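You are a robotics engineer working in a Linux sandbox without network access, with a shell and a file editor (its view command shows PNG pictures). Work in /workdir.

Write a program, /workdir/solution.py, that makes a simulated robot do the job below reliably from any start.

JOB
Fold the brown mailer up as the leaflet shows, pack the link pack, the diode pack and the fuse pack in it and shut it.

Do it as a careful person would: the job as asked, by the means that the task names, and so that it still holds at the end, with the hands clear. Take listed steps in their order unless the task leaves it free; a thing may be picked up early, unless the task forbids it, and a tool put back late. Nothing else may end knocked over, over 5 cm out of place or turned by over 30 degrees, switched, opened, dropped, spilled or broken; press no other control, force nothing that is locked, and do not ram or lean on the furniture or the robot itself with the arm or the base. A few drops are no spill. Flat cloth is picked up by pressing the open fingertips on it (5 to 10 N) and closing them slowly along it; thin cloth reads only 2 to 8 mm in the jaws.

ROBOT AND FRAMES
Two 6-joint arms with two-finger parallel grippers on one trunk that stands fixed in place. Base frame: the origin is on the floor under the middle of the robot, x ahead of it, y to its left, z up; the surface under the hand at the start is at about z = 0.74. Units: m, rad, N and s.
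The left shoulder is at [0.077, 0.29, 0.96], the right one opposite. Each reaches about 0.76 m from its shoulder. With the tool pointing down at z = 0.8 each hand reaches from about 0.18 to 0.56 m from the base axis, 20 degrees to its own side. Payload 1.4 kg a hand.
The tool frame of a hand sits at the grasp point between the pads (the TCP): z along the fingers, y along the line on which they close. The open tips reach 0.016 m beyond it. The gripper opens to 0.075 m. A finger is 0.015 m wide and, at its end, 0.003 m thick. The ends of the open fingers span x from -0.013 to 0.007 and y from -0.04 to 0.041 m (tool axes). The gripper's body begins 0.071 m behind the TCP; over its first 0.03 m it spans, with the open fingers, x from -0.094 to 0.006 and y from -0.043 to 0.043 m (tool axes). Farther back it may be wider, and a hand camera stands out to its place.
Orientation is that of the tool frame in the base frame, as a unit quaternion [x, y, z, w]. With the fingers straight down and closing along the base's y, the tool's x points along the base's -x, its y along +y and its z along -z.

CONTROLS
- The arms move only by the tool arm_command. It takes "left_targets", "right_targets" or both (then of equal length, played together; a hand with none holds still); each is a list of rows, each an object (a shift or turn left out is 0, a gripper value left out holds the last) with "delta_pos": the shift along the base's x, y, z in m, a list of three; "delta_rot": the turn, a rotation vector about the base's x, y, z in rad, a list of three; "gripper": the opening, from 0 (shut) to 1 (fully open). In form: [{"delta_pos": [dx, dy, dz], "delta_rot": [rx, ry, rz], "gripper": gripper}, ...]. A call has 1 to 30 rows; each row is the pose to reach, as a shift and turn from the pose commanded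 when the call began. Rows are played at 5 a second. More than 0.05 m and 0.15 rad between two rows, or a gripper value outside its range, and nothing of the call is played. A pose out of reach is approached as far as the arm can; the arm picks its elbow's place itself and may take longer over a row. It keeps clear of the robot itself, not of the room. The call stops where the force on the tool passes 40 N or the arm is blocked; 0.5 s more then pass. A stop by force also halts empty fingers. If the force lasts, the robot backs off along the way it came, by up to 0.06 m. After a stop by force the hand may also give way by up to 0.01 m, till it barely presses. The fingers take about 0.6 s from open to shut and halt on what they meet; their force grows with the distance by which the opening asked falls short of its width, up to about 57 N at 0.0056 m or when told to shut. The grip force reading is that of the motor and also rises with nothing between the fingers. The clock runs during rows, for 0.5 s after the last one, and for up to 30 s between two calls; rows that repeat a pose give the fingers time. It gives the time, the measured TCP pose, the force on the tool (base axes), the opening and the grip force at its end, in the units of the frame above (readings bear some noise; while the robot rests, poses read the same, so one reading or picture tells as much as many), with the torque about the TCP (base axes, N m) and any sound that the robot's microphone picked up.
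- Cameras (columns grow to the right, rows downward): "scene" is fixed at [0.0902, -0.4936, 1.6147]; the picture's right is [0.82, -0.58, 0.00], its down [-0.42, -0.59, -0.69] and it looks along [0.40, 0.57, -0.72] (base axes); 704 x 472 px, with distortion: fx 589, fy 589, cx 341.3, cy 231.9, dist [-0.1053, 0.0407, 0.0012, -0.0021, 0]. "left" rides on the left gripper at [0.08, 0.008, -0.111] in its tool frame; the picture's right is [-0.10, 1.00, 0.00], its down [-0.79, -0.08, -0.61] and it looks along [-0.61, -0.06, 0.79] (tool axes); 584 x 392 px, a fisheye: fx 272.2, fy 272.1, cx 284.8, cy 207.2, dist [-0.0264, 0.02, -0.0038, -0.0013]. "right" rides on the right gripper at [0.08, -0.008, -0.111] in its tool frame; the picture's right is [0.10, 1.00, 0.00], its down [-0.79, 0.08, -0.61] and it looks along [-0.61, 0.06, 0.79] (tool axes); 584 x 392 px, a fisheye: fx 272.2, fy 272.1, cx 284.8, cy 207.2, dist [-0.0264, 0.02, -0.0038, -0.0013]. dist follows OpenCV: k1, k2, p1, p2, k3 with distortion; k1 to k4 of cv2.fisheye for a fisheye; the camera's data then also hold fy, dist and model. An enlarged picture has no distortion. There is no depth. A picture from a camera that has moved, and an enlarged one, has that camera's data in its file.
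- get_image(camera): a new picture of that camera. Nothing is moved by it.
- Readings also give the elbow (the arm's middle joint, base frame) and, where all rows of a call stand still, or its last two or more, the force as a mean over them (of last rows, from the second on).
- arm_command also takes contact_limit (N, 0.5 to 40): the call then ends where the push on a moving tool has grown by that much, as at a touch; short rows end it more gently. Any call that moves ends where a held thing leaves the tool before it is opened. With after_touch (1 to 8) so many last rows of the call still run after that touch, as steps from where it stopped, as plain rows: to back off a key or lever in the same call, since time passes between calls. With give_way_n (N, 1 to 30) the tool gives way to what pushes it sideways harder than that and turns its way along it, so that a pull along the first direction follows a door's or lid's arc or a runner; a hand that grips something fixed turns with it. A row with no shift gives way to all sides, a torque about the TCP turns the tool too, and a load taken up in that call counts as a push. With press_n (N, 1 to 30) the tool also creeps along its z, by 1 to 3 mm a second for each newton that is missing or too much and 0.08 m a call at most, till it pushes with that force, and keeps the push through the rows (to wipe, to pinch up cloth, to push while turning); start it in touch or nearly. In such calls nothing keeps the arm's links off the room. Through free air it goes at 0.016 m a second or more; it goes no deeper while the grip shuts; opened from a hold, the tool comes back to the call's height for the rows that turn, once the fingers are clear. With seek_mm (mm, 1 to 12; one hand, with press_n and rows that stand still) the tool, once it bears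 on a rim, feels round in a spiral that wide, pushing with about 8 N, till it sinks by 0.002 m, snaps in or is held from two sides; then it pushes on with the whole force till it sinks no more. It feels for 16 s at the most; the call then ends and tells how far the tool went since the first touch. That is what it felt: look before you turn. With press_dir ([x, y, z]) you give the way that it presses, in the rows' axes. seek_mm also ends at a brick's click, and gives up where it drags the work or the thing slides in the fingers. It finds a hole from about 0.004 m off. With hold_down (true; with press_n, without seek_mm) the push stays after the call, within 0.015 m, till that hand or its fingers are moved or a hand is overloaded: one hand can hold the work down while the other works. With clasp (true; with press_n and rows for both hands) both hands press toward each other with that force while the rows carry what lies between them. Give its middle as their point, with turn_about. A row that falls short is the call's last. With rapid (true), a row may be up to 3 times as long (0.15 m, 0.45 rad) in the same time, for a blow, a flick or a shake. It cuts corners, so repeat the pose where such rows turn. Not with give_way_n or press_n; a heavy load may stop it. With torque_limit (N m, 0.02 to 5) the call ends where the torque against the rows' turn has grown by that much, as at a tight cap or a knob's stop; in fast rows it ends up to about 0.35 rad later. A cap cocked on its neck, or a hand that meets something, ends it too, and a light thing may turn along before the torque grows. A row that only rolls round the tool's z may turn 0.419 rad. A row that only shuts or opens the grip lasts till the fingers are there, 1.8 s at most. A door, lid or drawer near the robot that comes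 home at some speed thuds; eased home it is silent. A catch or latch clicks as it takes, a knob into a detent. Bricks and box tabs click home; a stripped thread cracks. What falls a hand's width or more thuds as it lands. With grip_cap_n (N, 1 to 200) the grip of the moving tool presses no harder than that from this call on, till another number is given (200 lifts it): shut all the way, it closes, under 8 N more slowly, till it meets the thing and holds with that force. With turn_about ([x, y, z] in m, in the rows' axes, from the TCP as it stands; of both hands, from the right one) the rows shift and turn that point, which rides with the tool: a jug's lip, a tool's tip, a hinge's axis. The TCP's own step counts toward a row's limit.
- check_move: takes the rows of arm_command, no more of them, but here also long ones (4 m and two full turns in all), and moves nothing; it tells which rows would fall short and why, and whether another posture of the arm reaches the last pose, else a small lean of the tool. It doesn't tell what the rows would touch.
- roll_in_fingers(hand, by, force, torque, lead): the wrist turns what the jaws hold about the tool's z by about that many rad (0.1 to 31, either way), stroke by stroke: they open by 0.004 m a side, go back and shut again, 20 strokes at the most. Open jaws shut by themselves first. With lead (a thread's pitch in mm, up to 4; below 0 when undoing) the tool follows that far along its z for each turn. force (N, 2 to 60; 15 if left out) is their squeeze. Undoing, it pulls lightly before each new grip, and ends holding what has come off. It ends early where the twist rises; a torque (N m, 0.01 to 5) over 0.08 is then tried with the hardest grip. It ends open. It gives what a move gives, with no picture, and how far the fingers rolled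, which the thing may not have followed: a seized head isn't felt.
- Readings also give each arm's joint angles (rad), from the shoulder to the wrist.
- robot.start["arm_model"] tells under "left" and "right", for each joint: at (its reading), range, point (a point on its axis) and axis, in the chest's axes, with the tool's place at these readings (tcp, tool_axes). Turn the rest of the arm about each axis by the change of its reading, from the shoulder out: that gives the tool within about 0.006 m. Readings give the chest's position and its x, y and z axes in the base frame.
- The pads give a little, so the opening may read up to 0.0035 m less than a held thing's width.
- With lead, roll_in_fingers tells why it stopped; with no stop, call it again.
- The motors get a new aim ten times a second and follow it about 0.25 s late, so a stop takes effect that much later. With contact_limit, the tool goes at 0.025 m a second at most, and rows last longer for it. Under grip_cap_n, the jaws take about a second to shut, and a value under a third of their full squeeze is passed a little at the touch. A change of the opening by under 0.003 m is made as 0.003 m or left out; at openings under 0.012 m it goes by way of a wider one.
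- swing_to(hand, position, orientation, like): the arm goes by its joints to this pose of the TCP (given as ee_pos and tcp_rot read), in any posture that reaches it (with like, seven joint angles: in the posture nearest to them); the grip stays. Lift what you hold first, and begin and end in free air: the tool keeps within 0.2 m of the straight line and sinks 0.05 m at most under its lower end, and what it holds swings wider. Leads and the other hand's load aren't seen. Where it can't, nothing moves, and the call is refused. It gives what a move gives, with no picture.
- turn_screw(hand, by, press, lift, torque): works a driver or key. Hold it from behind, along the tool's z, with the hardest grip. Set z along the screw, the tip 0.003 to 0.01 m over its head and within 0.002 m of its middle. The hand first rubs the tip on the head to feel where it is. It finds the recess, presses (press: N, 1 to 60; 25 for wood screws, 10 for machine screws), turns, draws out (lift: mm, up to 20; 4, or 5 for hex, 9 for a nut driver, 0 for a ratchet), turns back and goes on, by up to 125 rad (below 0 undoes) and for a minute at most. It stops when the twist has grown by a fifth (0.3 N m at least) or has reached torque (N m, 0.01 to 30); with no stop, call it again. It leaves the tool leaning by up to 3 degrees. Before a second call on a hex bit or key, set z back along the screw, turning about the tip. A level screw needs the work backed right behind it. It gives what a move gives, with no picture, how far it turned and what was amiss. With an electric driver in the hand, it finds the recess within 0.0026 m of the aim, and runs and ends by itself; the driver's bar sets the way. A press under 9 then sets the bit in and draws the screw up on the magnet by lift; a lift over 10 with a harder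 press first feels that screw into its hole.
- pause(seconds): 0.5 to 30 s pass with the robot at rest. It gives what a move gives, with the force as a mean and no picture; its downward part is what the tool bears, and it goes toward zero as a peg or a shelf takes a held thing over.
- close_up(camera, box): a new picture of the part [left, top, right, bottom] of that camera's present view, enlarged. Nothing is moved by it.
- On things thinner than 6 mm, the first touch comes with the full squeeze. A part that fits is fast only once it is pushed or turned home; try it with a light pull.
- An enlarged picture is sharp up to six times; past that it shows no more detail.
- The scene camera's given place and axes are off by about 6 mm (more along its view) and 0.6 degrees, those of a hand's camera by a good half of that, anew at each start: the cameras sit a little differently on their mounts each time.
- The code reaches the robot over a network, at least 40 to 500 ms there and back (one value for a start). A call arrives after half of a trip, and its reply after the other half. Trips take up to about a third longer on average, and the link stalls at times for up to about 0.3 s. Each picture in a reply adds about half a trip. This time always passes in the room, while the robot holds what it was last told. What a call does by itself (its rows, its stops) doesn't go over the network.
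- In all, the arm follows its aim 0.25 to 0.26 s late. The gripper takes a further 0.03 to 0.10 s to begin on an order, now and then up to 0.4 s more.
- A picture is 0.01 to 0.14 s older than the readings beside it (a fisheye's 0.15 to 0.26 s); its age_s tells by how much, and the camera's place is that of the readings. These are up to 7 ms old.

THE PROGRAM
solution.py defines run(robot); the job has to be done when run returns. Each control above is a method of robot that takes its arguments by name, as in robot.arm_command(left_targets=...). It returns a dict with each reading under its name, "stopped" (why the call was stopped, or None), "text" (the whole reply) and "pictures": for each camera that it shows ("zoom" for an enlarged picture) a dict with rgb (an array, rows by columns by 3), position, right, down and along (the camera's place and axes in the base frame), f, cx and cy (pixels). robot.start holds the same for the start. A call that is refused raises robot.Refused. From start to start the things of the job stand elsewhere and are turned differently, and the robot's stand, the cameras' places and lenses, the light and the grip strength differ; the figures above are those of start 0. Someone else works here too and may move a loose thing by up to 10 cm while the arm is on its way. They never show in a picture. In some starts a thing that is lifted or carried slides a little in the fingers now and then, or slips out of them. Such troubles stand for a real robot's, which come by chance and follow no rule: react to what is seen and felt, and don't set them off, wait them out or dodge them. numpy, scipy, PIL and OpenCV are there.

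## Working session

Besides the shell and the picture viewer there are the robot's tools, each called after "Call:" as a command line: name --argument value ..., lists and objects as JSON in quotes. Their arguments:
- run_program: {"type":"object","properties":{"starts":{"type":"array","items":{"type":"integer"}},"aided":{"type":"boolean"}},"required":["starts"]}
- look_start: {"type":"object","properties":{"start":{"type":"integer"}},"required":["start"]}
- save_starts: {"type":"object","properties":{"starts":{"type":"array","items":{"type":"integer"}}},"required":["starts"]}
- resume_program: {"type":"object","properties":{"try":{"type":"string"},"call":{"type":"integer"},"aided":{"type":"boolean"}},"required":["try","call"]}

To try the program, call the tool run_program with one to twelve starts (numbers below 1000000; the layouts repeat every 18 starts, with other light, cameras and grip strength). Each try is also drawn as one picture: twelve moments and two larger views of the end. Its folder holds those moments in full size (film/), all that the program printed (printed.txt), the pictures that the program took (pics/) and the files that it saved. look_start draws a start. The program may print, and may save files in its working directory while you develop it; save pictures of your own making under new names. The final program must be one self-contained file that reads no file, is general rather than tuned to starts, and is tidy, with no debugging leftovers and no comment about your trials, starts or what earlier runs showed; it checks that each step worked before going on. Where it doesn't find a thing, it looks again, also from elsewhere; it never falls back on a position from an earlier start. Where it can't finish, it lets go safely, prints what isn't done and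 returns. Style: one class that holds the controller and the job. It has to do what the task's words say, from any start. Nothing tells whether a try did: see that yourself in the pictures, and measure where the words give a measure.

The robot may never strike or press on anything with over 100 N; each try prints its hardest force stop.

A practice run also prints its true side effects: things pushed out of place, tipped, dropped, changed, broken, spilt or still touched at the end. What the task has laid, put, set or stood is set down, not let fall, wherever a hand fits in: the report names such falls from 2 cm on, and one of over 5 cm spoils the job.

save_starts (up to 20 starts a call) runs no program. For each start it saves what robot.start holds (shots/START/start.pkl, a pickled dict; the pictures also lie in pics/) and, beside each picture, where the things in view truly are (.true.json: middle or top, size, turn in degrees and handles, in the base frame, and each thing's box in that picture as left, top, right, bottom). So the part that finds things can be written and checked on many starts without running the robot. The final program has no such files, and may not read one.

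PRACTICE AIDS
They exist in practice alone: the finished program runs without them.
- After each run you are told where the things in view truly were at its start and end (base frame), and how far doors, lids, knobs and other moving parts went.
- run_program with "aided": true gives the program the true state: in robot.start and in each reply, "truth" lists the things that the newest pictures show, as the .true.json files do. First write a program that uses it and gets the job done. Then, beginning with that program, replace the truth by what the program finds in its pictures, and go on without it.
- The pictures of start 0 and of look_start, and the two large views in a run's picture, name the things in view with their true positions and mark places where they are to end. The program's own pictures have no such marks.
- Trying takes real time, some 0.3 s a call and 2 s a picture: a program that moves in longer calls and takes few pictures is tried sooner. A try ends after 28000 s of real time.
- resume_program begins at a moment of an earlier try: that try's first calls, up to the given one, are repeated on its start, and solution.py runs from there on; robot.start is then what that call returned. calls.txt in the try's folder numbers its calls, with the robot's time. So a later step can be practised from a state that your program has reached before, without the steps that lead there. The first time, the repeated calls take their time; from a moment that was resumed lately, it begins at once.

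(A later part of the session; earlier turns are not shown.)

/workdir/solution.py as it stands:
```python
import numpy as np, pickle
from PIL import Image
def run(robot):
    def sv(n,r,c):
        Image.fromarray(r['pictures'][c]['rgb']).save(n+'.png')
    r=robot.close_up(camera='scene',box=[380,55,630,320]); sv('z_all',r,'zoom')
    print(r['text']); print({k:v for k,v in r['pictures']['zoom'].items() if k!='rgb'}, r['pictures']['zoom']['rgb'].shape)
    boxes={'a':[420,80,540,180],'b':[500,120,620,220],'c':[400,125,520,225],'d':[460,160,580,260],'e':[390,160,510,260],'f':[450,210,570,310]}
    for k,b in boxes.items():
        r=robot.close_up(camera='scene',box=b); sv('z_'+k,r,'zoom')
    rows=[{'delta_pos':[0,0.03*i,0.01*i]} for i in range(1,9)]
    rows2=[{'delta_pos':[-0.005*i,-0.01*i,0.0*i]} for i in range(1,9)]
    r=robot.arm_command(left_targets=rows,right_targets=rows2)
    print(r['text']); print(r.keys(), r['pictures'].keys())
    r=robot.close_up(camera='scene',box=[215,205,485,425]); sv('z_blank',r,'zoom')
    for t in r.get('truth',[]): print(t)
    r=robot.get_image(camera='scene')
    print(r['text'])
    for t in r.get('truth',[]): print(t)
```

```bash
cd /workdir; ls -R runs/002_start0; head -60 runs/002_start0/printed.txt; cat runs/002_start0/calls.txt
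```

```text
runs/002_start0:
calls.txt
film
film.png
pics
printed.txt
solution.py
z_a.png
z_all.png
z_b.png
z_blank.png
z_c.png
z_d.png
z_e.png
z_f.png

runs/002_start0/film:
00_0s.png
01_0s.png
02_6s.png
03_6s.png
04_6s.png
05_6s.png
06_7s.png
07_7s.png
08_7s.png
09_7s.png
10_7s.png
11_7s.png

runs/002_start0/pics:
000_left.json
000_left.png
000_right.json
000_right.png
000_scene.json
000_scene.png
001_zoom.json
001_zoom.png
002_zoom.json
002_zoom.png
003_zoom.json
003_zoom.png
004_zoom.json
004_zoom.png
005_zoom.json
005_zoom.png
006_zoom.json
006_zoom.png
007_zoom.json
007_zoom.png
010_zoom.json
010_zoom.png
011_scene.json
011_scene.png
1.73 times; it has an f, cx and cy of its own
{'position': array([ 0.0902, -0.4936,  1.6147]), 'right': array([ 0.816 , -0.5781,  0.    ]), 'down': array([-0.4167, -0.5882, -0.6931]), 'along': array([ 0.4007,  0.5655, -0.7208]), 'f': 1017.9, 'cx': 59.4, 'cy': 317.2, 'age_s': 0.071} (474, 704, 3)
t: 6.1
left_ee_pos: [0.3073, 0.3664, 1.0285]
left_tcp_rot: [-0.008, 1.0, 0.002, 0.006]
left_contact_force: [-3.3, -0.8, -3.7]
left_wrist_torque: [0.02, -0.1, 0.07]
left_grip_width: 0.0749
left_finger_force: 0.2
left_joint angles: [-0.225, 0.105, 0.0, 1.52, 1.503, 1.573, -0.209]
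left_elbow: [0.1071, 0.3109, 1.223]
right_ee_pos: [0.2256, -0.5391, 1.018]
right_tcp_rot: [0.015, 1.0, -0.003, -0.003]
right_contact_force: [-3.8, 4.8, -4.1]
right_wrist_torque: [-0.01, -0.02, -0.03]
right_grip_width: 0.0749
right_finger_force: 0.0
right_joint angles: [-0.85, 0.188, 0.0, 1.468, 1.484, 1.578, -0.82]
right_elbow: [0.1061, -0.3521, 1.2192]
left joints allow a turn about the tool's z of: [1.92, -2.443]
right joints allow a turn about the tool's z of: [3.142, -1.222]
chest position: [0.0, 0.0001, 0.9601]
chest axes: [[1.0, 0.0, 0.0], [0.0, 1.0, 0.0], [0.0, 0.0, 1.0]]
dict_keys(['stopped', 'text', 't', 'left_ee_pos', 'left_tcp_rot', 'left_contact_force', 'left_wrist_torque', 'left_grip_width', 'left_finger_force', 'left_joint angles', 'left_elbow', 'right_ee_pos', 'right_tcp_rot', 'right_contact_force', 'right_wrist_torque', 'right_grip_width', 'right_finger_force', 'right_joint angles', 'right_elbow', "left joints allow a turn about the tool's z of", "right joints allow a turn about the tool's z of", 'chest position', 'chest axes', 'truth', 'pictures']) dict_keys([])
{'name': 'brown mailer', 'centre': [0.42, 0.045, 0.741], 'size': [0.206, 0.113, 0.003], 'yaw': -96.0, 'tilt': 0, 'foot_top_z': [0.74, 0.743]}
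{'name': 'link pack', 'centre': [0.505, -0.244, 0.748], 'size': [0.085, 0.04, 0.017], 'yaw': 4.0, 'tilt': 0, 'foot_top_z': [0.74, 0.757]}
{'name': 'brown mailer inside', 'top': [0.424, 0.045, 0.743], 'size': [0.162, 0.086], 'yaw': -96.0}
{'name': 'diode pack', 'centre': [0.607, -0.185, 0.748], 'size': [0.085, 0.045, 0.017], 'yaw': 57.0, 'tilt': 0, 'foot_top_z': [0.74, 0.757]}
{'name': 'fuse pack', 'centre': [0.552, 0.317, 0.748], 'size': [0.082, 0.032, 0.017], 'yaw': -154.0, 'tilt': 0, 'foot_top_z': [0.74, 0.757]}
{'name': 'two-stud strip', 'centre': [0.36, -0.405, 0.745], 'size': [0.042, 0.014, 0.01], 'yaw': -5.0, 'tilt': 0, 'foot_top_z': [0.74, 0.75]}
{'name': 'brown mailer left inner wall', 'centre': [0.441, 0.251, 0.741], 'handles': [[0.444, 0.275, 0.741]], 'moves': 'turns', 'axis': [0.99, -0.1, 0.0], 'pivot': [0.438, 0.219, 0.741], 'now': 0.0, 'shut_open': [90.0, 0.0]}
{'name': 'brown mailer left front ear', 'centre': [0.346, 0.178, 0.741], 'handles': [[0.352, 0.197, 0.741]], 'moves': 'turns', 'axis': [0.99, -0.1, 0.0], 'pivot': [0.341, 0.154, 0.741], 'now': -0.0, 'shut_open': [90.0, 0.0]}
{'name': 'brown mailer left wall top', 'centre': [0.438, 0.216, 0.741], 'moves': 'turns', 'axis': [0.99, -0.1, 0.0], 'pivot': [0.437, 0.213, 0.741], 'now': 0.0, 'shut_open': [90.0, 0.0]}
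{'name': 'brown mailer left outer wall', 'centre': [0.434, 0.181, 0.741], 'moves': 'turns', 'axis': [0.99, -0.1, 0.0], 'pivot': [0.431, 0.148, 0.741], 'now': -0.0, 'shut_open': [90.0, 0.0]}
{'name': 'three-stud strip', 'centre': [0.4, -0.35, 0.745], 'size': [0.07, 0.014, 0.01], 'yaw': 1.0, 'tilt': 0, 'foot_top_z': [0.74, 0.75]}
{'name': 'orange riser', 'centre': [0.45, -0.4, 0.745], 'size': [0.014, 0.014, 0.01], 'yaw': -86.0, 'tilt': 0, 'foot_top_z': [0.74, 0.75]}
{'name': 'beige fuse', 'centre': [0.415, -0.715, 0.745], 'size': [0.077, 0.021, 0.01], 'yaw': -2.0, 'tilt': 0, 'foot_top_z': [0.74, 0.75]}
{'name': 'four-stud strip', 'centre': [0.38, -0.3, 0.745], 'size': [0.098, 0.014, 0.01], 'yaw': -3.0, 'tilt': 0, 'foot_top_z': [0.74, 0.75]}
{'name': 'blue switch module', 'centre': [0.41, -0.77, 0.745], 'size': [0.077, 0.021, 0.01], 'yaw': 3.0, 'tilt': 0, 'foot_top_z': [0.74, 0.75]}
{'name': 'brown mailer left back ear', 'centre': [0.52, 0.161, 0.741], 'handles': [[0.518, 0.18, 0.741]], 'moves': 'turns', 'axis': [0.99, -0.1, 0.0], 'pivot': [0.52, 0.136, 0.741], 'now': 0.0, 'shut_open': [90.0, 0.0]}
taken
{'name': 'brown mailer', 'centre': [0.42, 0.045, 0.741], 'size': [0.206, 0.113, 0.003], 'yaw': -96.0, 'tilt': 0, 'foot_top_z': [0.74, 0.743]}
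{'name': 'link pack', 'centre': [0.505, -0.244, 0.748], 'size': [0.085, 0.04, 0.017], 'yaw': 4.0, 'tilt': 0, 'foot_top_z': [0.74, 0.757]}
{'name': 'brown mailer inside', 'top': [0.424, 0.045, 0.743], 'size': [0.162, 0.086], 'yaw': -96.0}
{'name': 'diode pack', 'centre': [0.607, -0.185, 0.748], 'size': [0.085, 0.045, 0.017], 'yaw': 57.0, 'tilt': 0, 'foot_top_z': [0.74, 0.757]}
{'name': 'fuse pack', 'centre': [0.552, 0.317, 0.748], 'size': [0.082, 0.032, 0.017], 'yaw': -154.0, 'tilt': 0, 'foot_top_z': [0.74, 0.757]}
{'name': 'two-stud strip', 'centre': [0.36, -0.405, 0.745], 'size': [0.042, 0.014, 0.01], 'yaw': -5.0, 'tilt': 0, 'foot_top_z': [0.74, 0.75]}
{'name': 'brown mailer left inner wall', 'centre': [0.441, 0.251, 0.741], 'handles': [[0.444, 0.275, 0.741]], 'moves': 'turns', 'axis': [0.99, -0.1, 0.0], 'pivot': [0.438, 0.219, 0.741], 'now': 0.0, 'shut_open': [90.0, 0.0]}
{'name': 'brown mailer left front ear', 'centre': [0.346, 0.178, 0.741], 'handles': [[0.352, 0.197, 0.741]], 'moves': 'turns', 'axis': [0.99, -0.1, 0.0], 'pivot': [0.341, 0.154, 0.741], 'now': -0.0, 'shut_open': [90.0, 0.0]}
{'name': 'brown mailer left wall top', 'centre': [0.438, 0.216, 0.741], 'moves': 'turns', 'axis': [0.99, -0.1, 0.0], 'pivot': [0.437, 0.213, 0.741], 'now': 0.0, 'shut_open': [90.0, 0.0]}
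{'name': 'brown mailer left outer wall', 'centre': [0.434, 0.181, 0.741], 'moves': 'turns', 'axis': [0.99, -0.1, 0.0], 'pivot': [0.431, 0.148, 0.741], 'now': -0.0, 'shut_open': [90.0, 0.0]}
{'name': 'three-stud strip', 'centre': [0.4, -0.35, 0.745], 'size': [0.07, 0.014, 0.01], 'yaw': 1.0, 'tilt': 0, 'foot_top_z': [0.74, 0.75]}
{'name': 'orange riser', 'centre': [0.45, -0.4, 0.745], 'size': [0.014, 0.014, 0.01], 'yaw': -86.0, 'tilt': 0, 'foot_top_z': [0.74, 0.75]}
{'name': 'beige fuse', 'centre': [0.415, -0.715, 0.745], 'size': [0.077, 0.021, 0.01], 'yaw': -2.0, 'tilt': 0, 'foot_top_z': [0.74, 0.75]}
{'name': 'four-stud strip', 'centre': [0.38, -0.3, 0.745], 'size': [0.098, 0.014, 0.01], 'yaw': -3.0, 'tilt': 0, 'foot_top_z': [0.74, 0.75]}
{'name': 'blue switch module', 'centre': [0.41, -0.77, 0.745], 'size': [0.077, 0.021, 0.01], 'yaw': 3.0, 'tilt': 0, 'foot_top_z': [0.74, 0.75]}
{'name': 'brown mailer left back ear', 'centre': [0.52, 0.161, 0.741], 'handles': [[0.518, 0.18, 0.741]], 'moves': 'turns', 'axis': [0.99, -0.1, 0.0], 'pivot': [0.52, 0.136, 0.741], 'now': 0.0, 'shut_open': [90.0, 0.0]}
1 0.1 s close_up
2 0.7 s close_up
3 1.2 s close_up
4 1.8 s close_up
5 2.4 s close_up
6 2.9 s close_up
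7 3.5 s close_up
8 6.1 s arm_command
9 6.3 s close_up
10 6.9 s get_image
```

View /workdir/runs/002_start0/z_all.png

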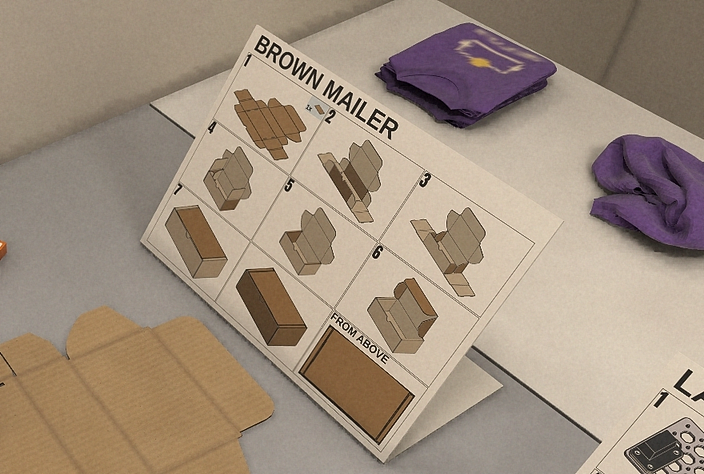

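View /workdir/runs/002_start0/z_blank.png

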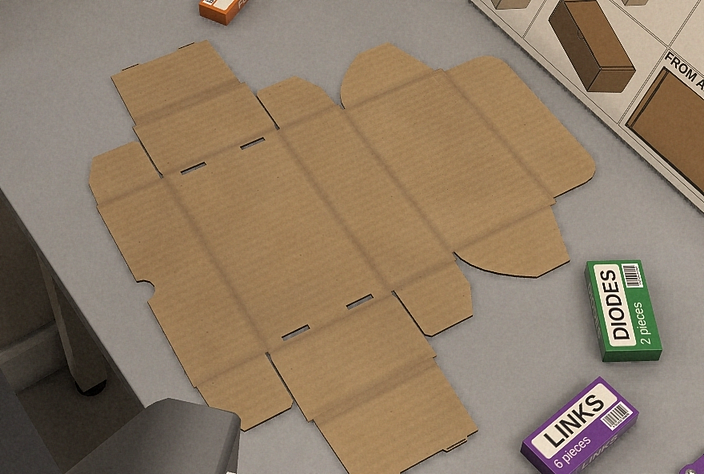

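```bash
cd /workdir/runs/002_start0; python3 -c "
from PIL import Image
W=Image.new('RGB',(704*3,474*2))
for i,k in enumerate('abcdef'):
    W.paste(Image.open(f'z_{k}.png'),((i%3)*704,(i//3)*474))
W.save('/workdir/pics/leaf.png')
"
```

```text
(no output)
```

View /workdir/pics/leaf.png

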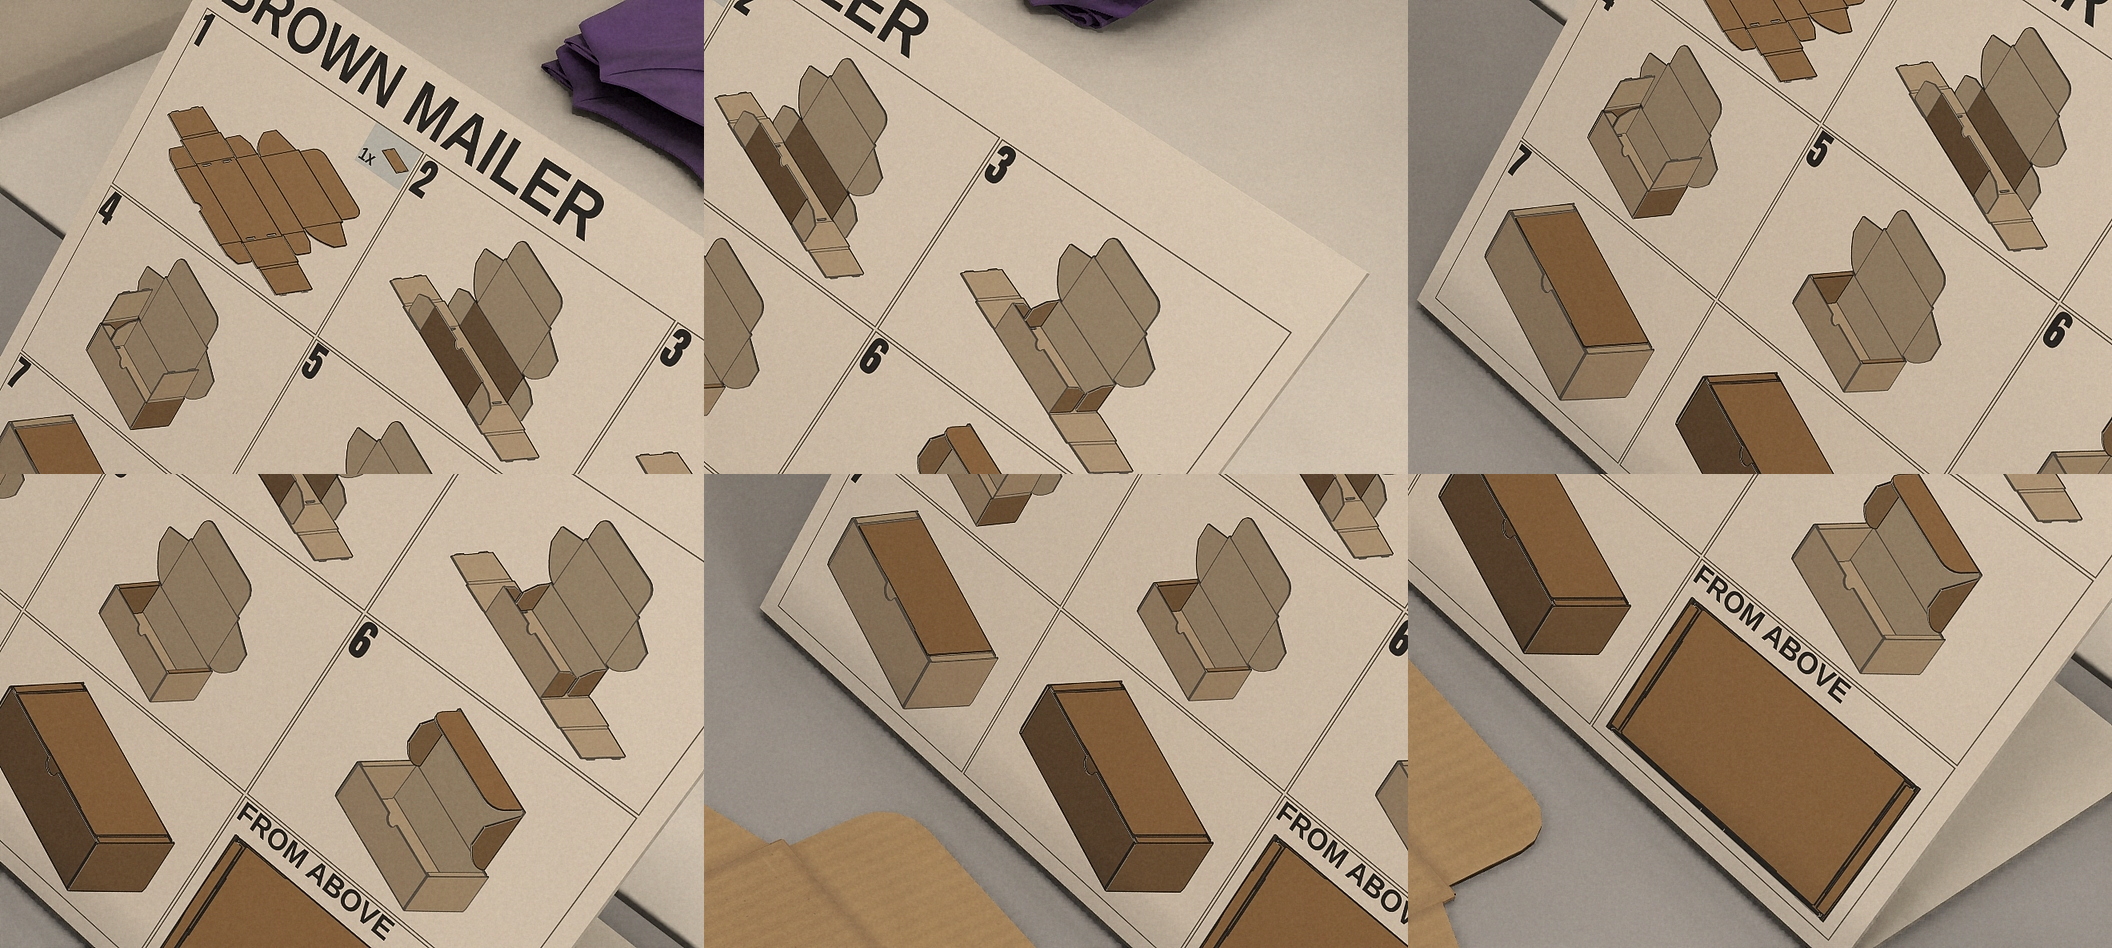

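```bash
cd /workdir; cat > geo.py <<'EOF'
import json,pickle,numpy as np,collections
P=collections.defaultdict(list)
names=collections.Counter()
for s in range(18):
    T={}
    for c in ['scene','left','right']:
        for t in json.load(open(f'shots/{s}/pics/000_{c}.true.json'))['things']: T[t['name']]=t
    m=T['brown mailer']; c=np.array(m['centre']); a=np.radians(m['yaw']+90)
    # refine yaw
    R=np.array([[np.cos(a),np.sin(a),0],[-np.sin(a),np.cos(a),0],[0,0,1]])
    for n,t in T.items():
        names[n]+=1
        if 'pivot' in t and 'mailer' in n:
            h=t.get('handles',[[np.nan]*3])[0]
            P[n].append(np.r_[R@(np.array(t['centre'])-c),R@(np.array(t['pivot'])-c),R@np.array(t['axis']),R@(np.array(h)-c),t['shut_open']])
np.set_printoptions(precision=4,suppress=True,linewidth=200)
for n,v in P.items():
    v=np.array(v); print(n,len(v)); print('   ',v.mean(0)); 
print(names)
EOF
python3 geo.py
```

```text
brown mailer left front ear 17
    [-0.0876  0.1249  0.     -0.0897  0.0997  0.      0.9996  0.0002  0.     -0.0837  0.1442  0.     90.      0.    ]
brown mailer front wall 15
    [-0.0887 -0.0002  0.     -0.0565 -0.0001  0.     -0.0003  0.9993  0.         nan     nan     nan 90.      0.    ]
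brown mailer left outer wall 18
    [ 0.      0.1358  0.      0.0002  0.1032  0.      0.9998 -0.0004  0.         nan     nan     nan 90.      0.    ]
brown mailer left wall top 17
    [ 0.0002  0.1717  0.      0.      0.1682  0.      0.9995  0.0003  0.         nan     nan     nan 90.      0.    ]
brown mailer left inner wall 13
    [ 0.      0.2071  0.     -0.      0.175   0.      1.0002  0.0006  0.      0.      0.2312  0.     90.      0.    ]
brown mailer right front ear 14
    [-0.0876 -0.125   0.     -0.0898 -0.1001  0.     -0.9998  0.0006  0.     -0.0838 -0.1445  0.     90.      0.    ]
brown mailer left back ear 13
    [ 0.0877  0.1248  0.      0.09    0.0999  0.      0.9999 -0.0005  0.      0.084   0.1444  0.     90.      0.    ]
brown mailer back wall 14
    [ 0.0892 -0.0001  0.      0.0567 -0.0001  0.     -0.0002 -0.9993  0.         nan     nan     nan 90.      0.    ]
brown mailer right outer wall 12
    [ 0.     -0.136   0.     -0.     -0.1033  0.     -0.9995  0.0003  0.         nan     nan     nan 90.      0.    ]
brown mailer left lid wing 2
    [ 0.1774  0.1151  0.      0.1754  0.091   0.      1.0023 -0.0098  0.      0.189   0.1392  0.     90.      0.    ]
brown mailer lid 2
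    [ 0.1767 -0.0006  0.      0.1219 -0.0007  0.     -0.0098 -1.0023  0.         nan     nan     nan 90.      0.    ]
brown mailer right wall top 10
    [-0.0003 -0.172   0.     -0.0003 -0.1684  0.     -1.0001  0.0019  0.         nan     nan     nan 90.      0.    ]
brown mailer right inner wall 10
    [-0.0003 -0.2072  0.     -0.0002 -0.1751  0.     -1.0001  0.0019  0.     -0.0004 -0.2314  0.     90.      0.    ]
brown mailer right back ear 8
    [ 0.0874 -0.1253  0.      0.0896 -0.1001  0.     -0.9999  0.0016  0.      0.0835 -0.1445  0.     90.      0.    ]
brown mailer right lid wing 3
    [ 0.1764 -0.1165  0.      0.1745 -0.0924  0.     -0.9993  0.0005  0.      0.1876 -0.1404  0.     90.      0.    ]
Counter({'brown mailer': 18, 'link pack': 18, 'brown mailer inside': 18, 'diode pack': 18, 'fuse pack': 18, 'brown mailer left outer wall': 18, 'brown mailer left front ear': 17, 'brown mailer left wall top': 17, 'brown mailer front wall': 15, 'brown mailer right front ear': 14, 'brown mailer back wall': 14, 'brown mailer left inner wall': 13, 'brown mailer left back ear': 13, 'brown mailer right outer wall': 12, 'brown mailer right wall top': 10, 'brown mailer right inner wall': 10, 'two-stud strip': 8, 'brown mailer right back ear': 8, 'three-stud strip': 7, 'orange riser': 7, 'beige fuse': 4, 'four-stud strip': 4, 'brown mailer right lid wing': 3, 'brown mailer left lid wing': 2, 'brown mailer lid': 2})
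```

View /workdir/pics/scenes1.png

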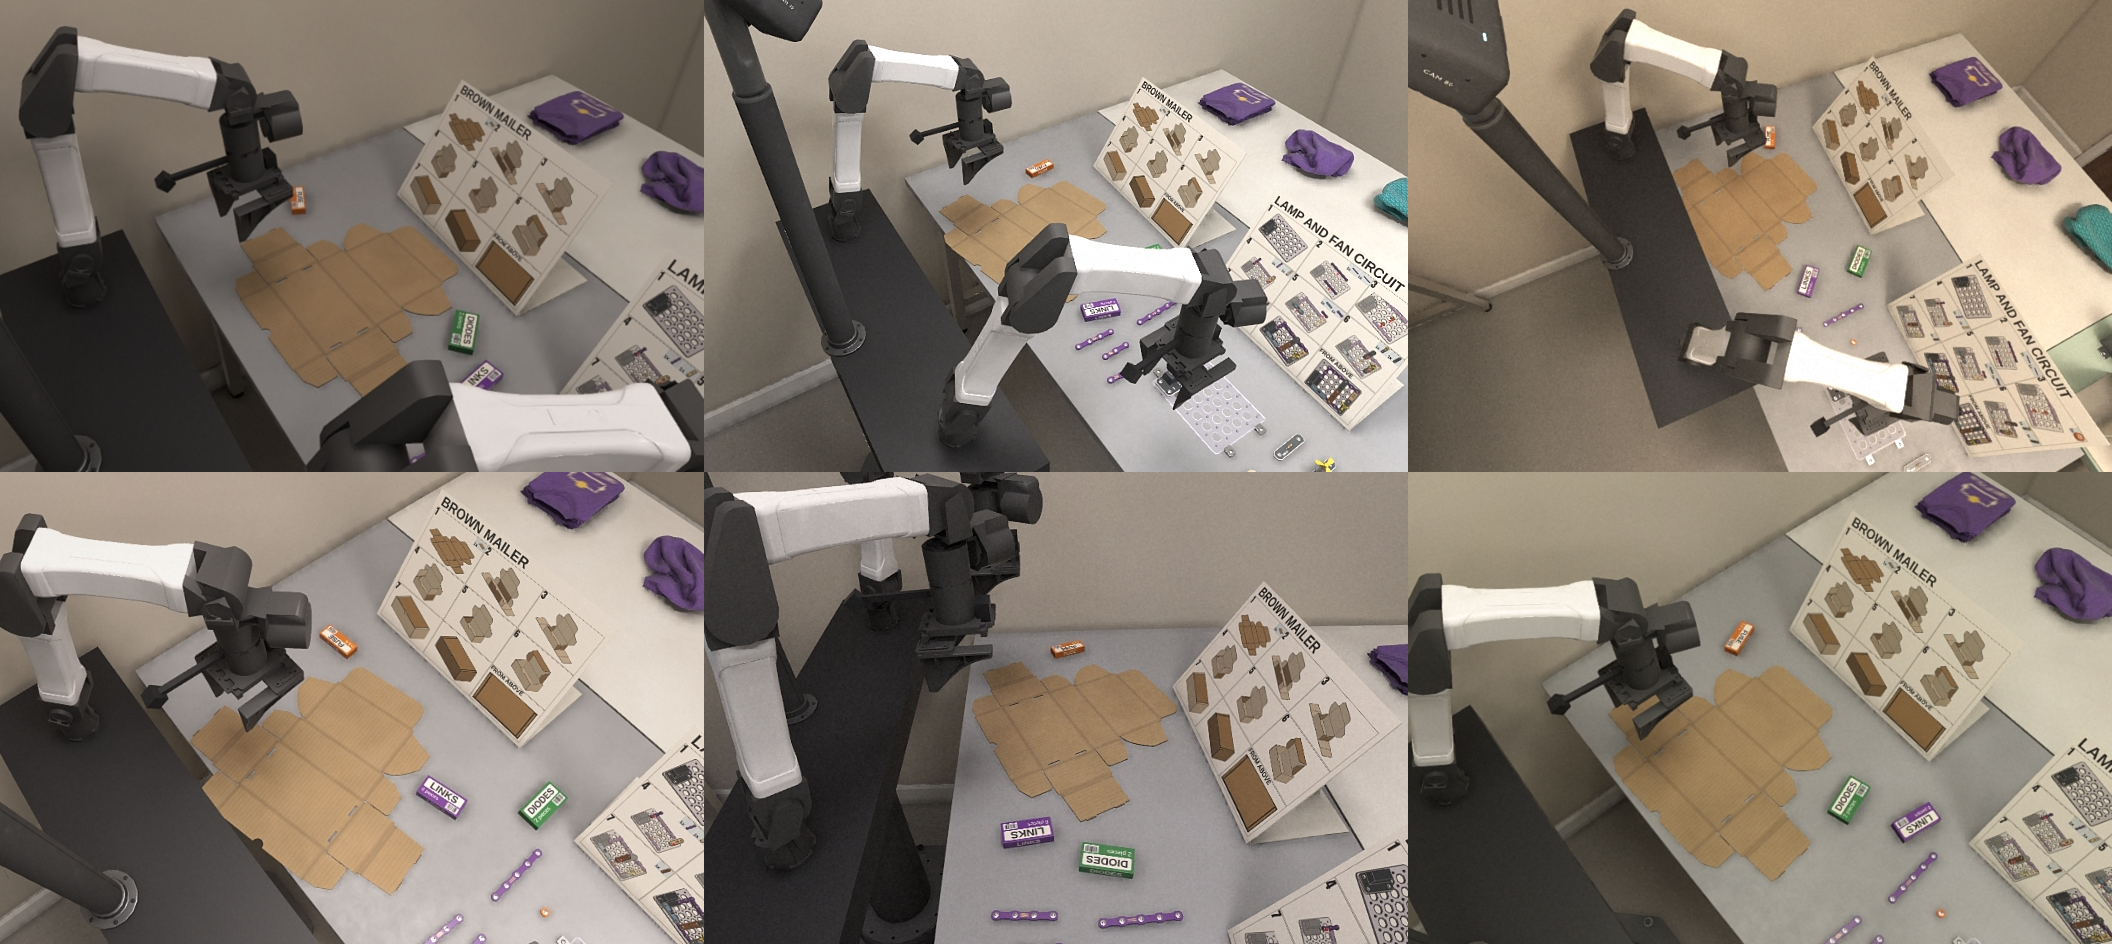

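View /workdir/pics/scenes2.png

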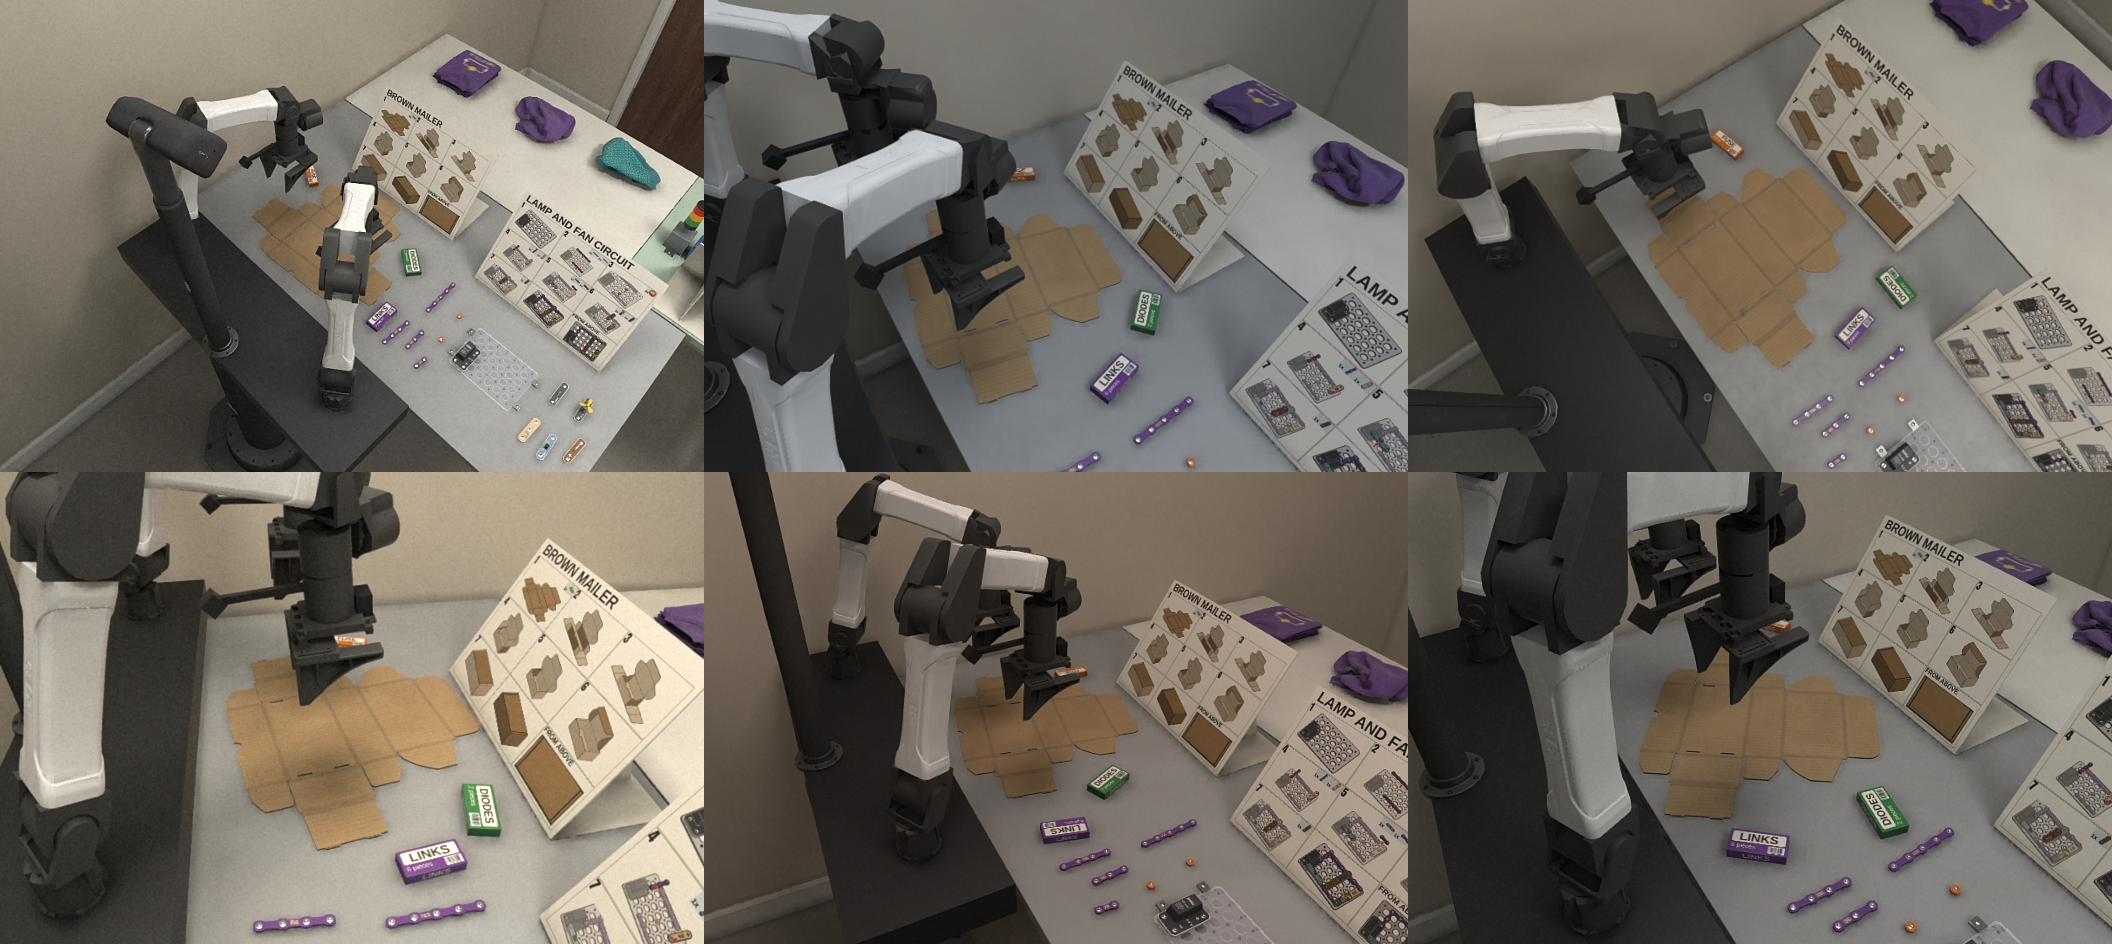

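```bash
cd /workdir; pip list 2>/dev/null | head -40; which gcc g++ cc clang; python3 -c "
import pickle,numpy as np
np.set_printoptions(precision=4,suppress=True,linewidth=200)
from scipy.spatial.transform import Rotation as Ro
for s in [0,1,5,9]:
  d=pickle.load(open(f'shots/{s}/start.pkl','rb'))
  for h in ['left','right']:
    m=d['arm_model'][h]
    q=np.array(m['at']);P=np.array(m['point']);A=np.array(m['axis']);t=np.array(m['tcp']);T=np.array(m['tool_axes']).T
    tgt=np.array([0,0,0,np.pi/2,np.pi/2,np.pi/2,0])
    for i in range(7):
        if i==2: continue
        R=Ro.from_rotvec(A[i]*(tgt[i]-q[i])).as_matrix()
        P[i+1:]=(P[i+1:]-P[i])@R.T+P[i];A[i+1:]=A[i+1:]@R.T;t=R@(t-P[i])+P[i];T=R@T
    print(s,h,t,T.ravel())
    if s==0: print(np.c_[P,A])
  print(d['chest position'],d['chest axes'],[(c,d['pictures'][c]['f'],d['pictures'][c]['rgb'].shape) for c in d['pictures']])
"
```

```text
0 left [0.2811 0.2999 0.0837] [-1.     -0.     -0.0001 -0.      1.      0.0001  0.0001  0.0001 -1.    ]
[[ 0.06    0.3    -0.0409  0.      0.     -1.    ]
 [ 0.08    0.3     0.      0.0001  1.      0.    ]
 [ 0.08    0.3     0.      0.      0.      0.    ]
 [ 0.08    0.2999  0.264   0.0001  1.     -0.    ]
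 [ 0.325   0.3     0.324   0.0001  1.     -0.    ]
 [ 0.3645  0.3     0.25    1.     -0.0001 -0.0001]
 [ 0.325   0.2999  0.2146  0.0001 -0.0001  1.    ]]
0 right [ 0.281  -0.3     0.0837] [-1.     -0.0001  0.     -0.0001  1.     -0.0001 -0.     -0.0001 -1.    ]
[[ 0.06   -0.3    -0.0409  0.      0.      1.    ]
 [ 0.08   -0.3     0.     -0.      1.      0.    ]
 [ 0.08   -0.3     0.      0.      0.      0.    ]
 [ 0.08   -0.3     0.264  -0.      1.      0.    ]
 [ 0.325  -0.2999  0.324  -0.      1.      0.    ]
 [ 0.3645 -0.3     0.25   -1.0001 -0.     -0.0001]
 [ 0.325  -0.3     0.2147  0.     -0.0001 -1.    ]]
[0.0, 0.0001, 0.9601] [[1.0, -0.0004, 0.0], [0.0004, 1.0, 0.0], [0.0, 0.0, 1.0]] [('scene', 589.0, (472, 704, 3)), ('right', 272.2, (392, 584, 3)), ('left', 272.2, (392, 584, 3))]
1 left [0.281  0.3    0.0837] [-1.      0.0001 -0.0001  0.      1.     -0.      0.0001 -0.     -1.    ]
1 right [ 0.281  -0.3     0.0836] [-1.0001 -0.0001 -0.0002 -0.0001  1.      0.0001  0.0001  0.0001 -1.    ]
[-0.0, -0.0003, 0.9601] [[1.0, -0.0004, 0.0], [0.0004, 1.0, 0.0], [0.0, 0.0, 1.0]] [('scene', 558.6, (472, 704, 3)), ('right', 272.2, (392, 584, 3)), ('left', 272.2, (392, 584, 3))]
5 left [0.2809 0.3    0.0837] [-1.      0.0002 -0.0001  0.0002  1.     -0.      0.0001 -0.     -1.    ]
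5 right [ 0.2811 -0.3001  0.0837] [-1.     -0.      0.     -0.      1.     -0.      0.     -0.0001 -1.    ]
[-0.0, -0.0, 0.96] [[1.0, -0.0004, 0.0], [0.0004, 1.0, 0.0], [0.0, 0.0, 1.0]] [('scene', 522.6, (472, 704, 3)), ('right', 272.2, (392, 584, 3)), ('left', 272.2, (392, 584, 3))]
9 left [0.281  0.3    0.0837] [-1.     -0.0001  0.0002 -0.0001  1.      0.     -0.0002  0.     -1.    ]
9 right [ 0.281  -0.3001  0.0837] [-1.      0.0001 -0.0001  0.0001  1.      0.      0.0001  0.     -1.    ]
[-0.0001, 0.0001, 0.9598] [[1.0, -0.0004, 0.0], [0.0004, 1.0, 0.0], [0.0, 0.0, 1.0]] [('scene', 589.0, (472, 704, 3)), ('right', 272.2, (392, 584, 3)), ('left', 272.2, (392, 584, 3))]which: no gcc in (/usr/local/sbin:/usr/local/bin:/usr/sbin:/usr/bin:/sbin:/bin)
which: no g++ in (/usr/local/sbin:/usr/local/bin:/usr/sbin:/usr/bin:/sbin:/bin)
which: no cc in (/usr/local/sbin:/usr/local/bin:/usr/sbin:/usr/bin:/sbin:/bin)
which: no clang in (/usr/local/sbin:/usr/local/bin:/usr/sbin:/usr/bin:/sbin:/bin)
```

```bash
cd /workdir; python3 -c "import matplotlib" ; python3 -c "import numba"; mkdir -p dev; cat > dev/lib.py <<'EOF'
import pickle, time
import numpy as np, cv2
from PIL import Image
from scipy.spatial.transform import Rotation as Rot
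np.set_printoptions(precision=4, suppress=True, linewidth=200)
D = np.pi / 180
def rv(v): return Rot.from_rotvec(v).as_matrix()
def rx(a): return rv([a * D, 0, 0])
def ry(a): return rv([0, a * D, 0])
def rz(a): return rv([0, 0, a * D])
def log(R): return Rot.from_matrix(R).as_rotvec()
DOWN = np.diag([-1., 1, -1])
def pose(p, R=np.eye(3)):
    T = np.eye(4); T[:3, :3] = R; T[:3, 3] = p; return T
def inv(T): return pose(-T[:3, :3].T @ T[:3, 3], T[:3, :3].T)
def ap(T, P): return np.asarray(P, float) @ T[:3, :3].T + T[:3, 3]
def blend(A, B, s):
    return pose(A[:3, 3] + s * (B[:3, 3] - A[:3, 3]), rv(s * log(B[:3, :3] @ A[:3, :3].T)) @ A[:3, :3])
HANDS = ('left', 'right')
Q0 = np.array([0, 0, np.pi / 2, np.pi / 2, np.pi / 2, 0])
LO = np.array([-2.583, -1.5359, .0349, -1.5359, .0349, -2.0595]); HI = np.array([3.019, 2.0595, 3.0543, 1.5359, 3.1067, 2.0595])
def chain(h):
    s = 1 if h == 'left' else -1
    P = np.array([[.06, 0, -.0409], [.08, 0, 0], [.08, 0, .264], [.325, 0, .324], [.3645, 0, .25], [.325, 0, .2146], [.281, 0, .0837]]) + [0, .3 * s, .96]
    A = np.array([[0, 0, -s], [0, 1, 0], [0, 1, 0], [0, 1, 0], [s, 0, 0], [0, 0, s]], float)
    return P, A
def rod(a, t):
    K = np.array([[0, -a[2], a[1]], [a[2], 0, -a[0]], [-a[1], a[0], 0]])
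    return np.eye(3) + np.sin(t) * K + (1 - np.cos(t)) * K @ K
def fk(h, q, full=False):
    P, A = chain(h); R = DOWN.copy()
    for i in range(6):
        M = rod(A[i], q[i] - Q0[i])
        P[i + 1:] = (P[i + 1:] - P[i]) @ M.T + P[i]; A[i + 1:] = A[i + 1:] @ M.T; R = M @ R
    T = pose(P[6], R)
    return (T, P, A) if full else T
def jac(P, A): return np.vstack([np.cross(A, P[6] - P[:6]).T, A.T])
def ik(h, T, q=None):
    if q is None:
        s = 1 if h == 'left' else -1
        q = np.array([-s * np.arctan2(T[1, 3] - .3 * s, T[0, 3] - .06), .7, 1.5, .8, np.pi / 2, 0])
    q = np.array(q, float)
    for it in range(60):
        F, P, A = fk(h, q, True)
        e = np.r_[T[:3, 3] - F[:3, 3], .2 * log(T[:3, :3] @ F[:3, :3].T)]
        if np.linalg.norm(e) < 1e-5: break
        J = jac(P, A); J[3:] *= .2
        dq = J.T @ np.linalg.solve(J @ J.T + 1e-4 * np.eye(6), e)
        q = np.clip(q + dq * min(1, .5 / np.abs(dq).max()), LO, HI)
    return q, np.linalg.norm(e)
def campose(p): return pose(p['position'], Rot.from_matrix(np.array([p['right'], p['down'], p['along']]).T).as_matrix())
def project(p, P, C=None):
    C = campose(p) if C is None else C
    X = ap(inv(C), P); x = X[..., :2] / X[..., 2:]
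    m = p.get('model'); r2 = (x ** 2).sum(-1, keepdims=True)
    if m == 'fisheye':
        k = p['dist']; rho = np.linalg.norm(X[..., :2], axis=-1, keepdims=True) + 1e-12; t = np.arctan2(rho, X[..., 2:])
        x = X[..., :2] / rho * t * (1 + k[0] * t ** 2 + k[1] * t ** 4 + k[2] * t ** 6 + k[3] * t ** 8)
    elif m == 'radial':
        k1, k2, p1, p2, k3 = p['dist']; a, b = x[..., :1], x[..., 1:]
        x = x * (1 + k1 * r2 + k2 * r2 ** 2 + k3 * r2 ** 3) + np.concatenate([2 * p1 * a * b + p2 * (r2 + 2 * a * a), p1 * (r2 + 2 * b * b) + 2 * p2 * a * b], -1)
    return x * [p['f'], p.get('fy', p['f'])] + [p['cx'], p['cy']]
class Base:
    def __init__(s, robot):
        s.robot = robot; s.r = robot.start; s.T = {}; s.n = 0; s.truth = {}
        s.take(robot.start)
        s.cmd = {h: s.T[h].copy() for h in HANDS}
        s.grip = {h: min(1, s.r[h + '_grip_width'] / .075) for h in HANDS}
    def take(s, r):
        if 'left_ee_pos' in r:
            s.r = r
            for h in HANDS: s.T[h] = pose(r[h + '_ee_pos'], Rot.from_quat(r[h + '_tcp_rot']).as_matrix())
        for t in r.get('truth', []): s.truth[t['name'].replace('brown mailer ', '')] = t
        s.seen = [t['name'].replace('brown mailer ', '') for t in r.get('truth', [])]
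        s.last = r
        return r
    def q(s, h): return np.delete(s.r[h + '_joint angles'], 2)
    def swing(s, h, T):
        q, e = ik(h, T)
        r = s.take(s.robot.swing_to(hand=h, position=T[:3, 3].tolist(), orientation=Rot.from_matrix(T[:3, :3]).as_quat().tolist(), like=np.insert(q, 2, 0).tolist()))
        s.cmd[h] = T.copy(); return r
    def go(s, left=None, right=None, step=.03, turn=.12, hold=0, **kw):
        """keys: list of pose or (pose, grip); both lists the same length"""
        keys = {h: k for h, k in zip(HANDS, (left, right)) if k is not None}
        keys = {h: (k if isinstance(k, list) else [k]) for h, k in keys.items()}
        keys = {h: [x if isinstance(x, tuple) else (x, None) for x in k] for h, k in keys.items()}
        rows = {h: [] for h in keys}; cur = {h: s.cmd[h] for h in keys}
        for i in range(len(next(iter(keys.values())))):
            n = 1
            for h in keys:
                B = keys[h][i][0]
                n = max(n, int(np.ceil(np.linalg.norm(B[:3, 3] - cur[h][:3, 3]) / step)), int(np.ceil(np.linalg.norm(log(B[:3, :3] @ cur[h][:3, :3].T)) / turn)))
            for h in keys:
                B, g = keys[h][i]
                rows[h] += [(blend(cur[h], B, (j + 1) / n), g) for j in range(n)]; cur[h] = B
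        for h in keys: rows[h] += [rows[h][-1]] * hold
        N = len(next(iter(rows.values())))
        for a in range(0, N, 30):
            args = {}
            for h in keys:
                C = s.cmd[h]; L = []
                for T, g in rows[h][a:a + 30]:
                    row = dict(delta_pos=(T[:3, 3] - C[:3, 3]).tolist(), delta_rot=log(T[:3, :3] @ C[:3, :3].T).tolist())
                    if g is not None: row['gripper'] = float(g); s.grip[h] = g
                    L.append(row)
                args[h + '_targets'] = L
            r = s.take(s.robot.arm_command(**args, **kw))
            for h in keys: s.cmd[h] = rows[h][a:a + 30][-1][0]
            if r['stopped']:
                print('STOPPED', r['stopped'])
                for h in keys: s.cmd[h] = s.T[h].copy()
                break
        return r
    def pic(s, cam, name=None, box=None):
        r = s.take(s.robot.close_up(camera=cam, box=[int(b) for b in box]) if box is not None else s.robot.get_image(camera=cam))
        p = r['pictures']['zoom' if box is not None else cam]
        if name:
            Image.fromarray(p['rgb']).save(name + '.png')
            pickle.dump(dict(p, read={k: v for k, v in s.r.items() if k not in ('pictures', 'truth')}, truth=r.get('truth'), cmd=s.cmd), open(name + '.pkl', 'wb'))
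        return p
    def zoom(s, P, half, name=None):
        sc = s.scene
        c = project(sc, np.array(P)); w = half * sc['f'] / np.linalg.norm(np.array(P) - sc['position'])
        return s.pic('scene', name, [max(0, c[0] - w * 1.45), max(0, c[1] - w), min(703, c[0] + w * 1.45), min(471, c[1] + w)])
    def show(s, tag='', hands=HANDS):
        for h in hands:
            E = s.T[h][:3, 3] - s.cmd[h][:3, 3]
            print(f"{tag} t={s.r['t']} {h[0]} p={s.T[h][:3,3]} err={np.round(E*1000,1)} rerr={np.round(log(s.T[h][:3,:3]@s.cmd[h][:3,:3].T)/D,1)} F={s.r[h+'_contact_force']} w={s.r[h+'_grip_width']}")
    def angles(s, tag=''):
        print(tag, {''.join(w[0] for w in n.split()) if ' ' in n else n: t['now'] for n, t in s.truth.items() if 'now' in t and n in s.seen}, [s.truth['brown mailer'][k] for k in ('centre', 'yaw', 'tilt')])
    def boxpose(s):
        m = s.truth['brown mailer']; return pose([m['centre'][0], m['centre'][1], .74], rz(m['yaw'] + 90))
EOF
cat > dev/b.sh <<'EOF'
#!/bin/bash
cat /workdir/dev/lib.py "$@" > /workdir/solution.py; python3 -m py_compile /workdir/solution.py
EOF
chmod +x dev/b.sh
cat > dev/mont.py <<'EOF'
import sys,glob
from PIL import Image,ImageDraw
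out=sys.argv[1]; cols=int(sys.argv[2]); sc=float(sys.argv[3]); fs=sys.argv[4:]
ims=[Image.open(f).convert('RGB') for f in fs]
w=int(max(i.width for i in ims)*sc); h=int(max(i.height for i in ims)*sc)
W=Image.new('RGB',(w*cols,h*((len(ims)+cols-1)//cols)))
for k,(i,f) in enumerate(zip(ims,fs)):
    i=i.resize((int(i.width*sc),int(i.height*sc)),Image.LANCZOS); ImageDraw.Draw(i).text((3,3),f.split('/')[-1][:-4],fill=(255,255,0))
    W.paste(i,((k%cols)*w,(k//cols)*h))
W.save('/workdir/pics/'+out+'.png')
EOF
cat > dev/e1.py <<'EOF'
def run(robot):
    s=Base(robot); s.scene=robot.start['pictures']['scene']
    s.show()
    s.swing('right',pose([.25,-.42,1.0],DOWN)); s.swing('left',pose([.25,.42,1.0],DOWN)); s.show()
    B=s.boxpose()
    for i,(x,y) in enumerate([(-.05,.12),(-.05,-.12),(.18,.08),(.18,-.08)]):
        s.zoom(ap(B,[x,y,0]),.09,f'blank{i}')
    s.zoom(ap(B,[0.08,0,0]),.22,f'blank_all')
    cam=s.scene['position']; p=np.array([.42,.1,.9]); v=p-cam; v/=np.linalg.norm(v)
    # look at the gripper square on: tool z at right angles to the view
    z=np.cross(v,np.cross([0,0,-1],v)); z/=np.linalg.norm(z)
    y=v; x=np.cross(y,z); R=np.c_[x,y,z]
    print(R)
    for k,(a,g) in enumerate([(0,1),(90,1),(90,0),(-90,0),(45,0)]):
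        T=pose(p,R@rz(a)); print(ik('left',T))
        try:
            s.swing('left',T)
        except robot.Refused as e:
            print('refused',e); continue
        s.go(left=(T,g),hold=3); s.show(str(k),['left'])
        s.zoom(ap(T,[-.02,0,-.09]),.13,f'grip{k}'); s.zoom(ap(T,[-.0,0,-.02]),.05,f'tip{k}')
        if k in (0,2): s.pic('left',f'hand{k}')
EOF
dev/b.sh dev/e1.py
```

```text
Traceback (most recent call last):
  File "<string>", line 1, in <module>
    import matplotlib
ModuleNotFoundError: No module named 'matplotlib'
Traceback (most recent call last):
  File "<string>", line 1, in <module>
    import numba
ModuleNotFoundError: No module named 'numba'
```

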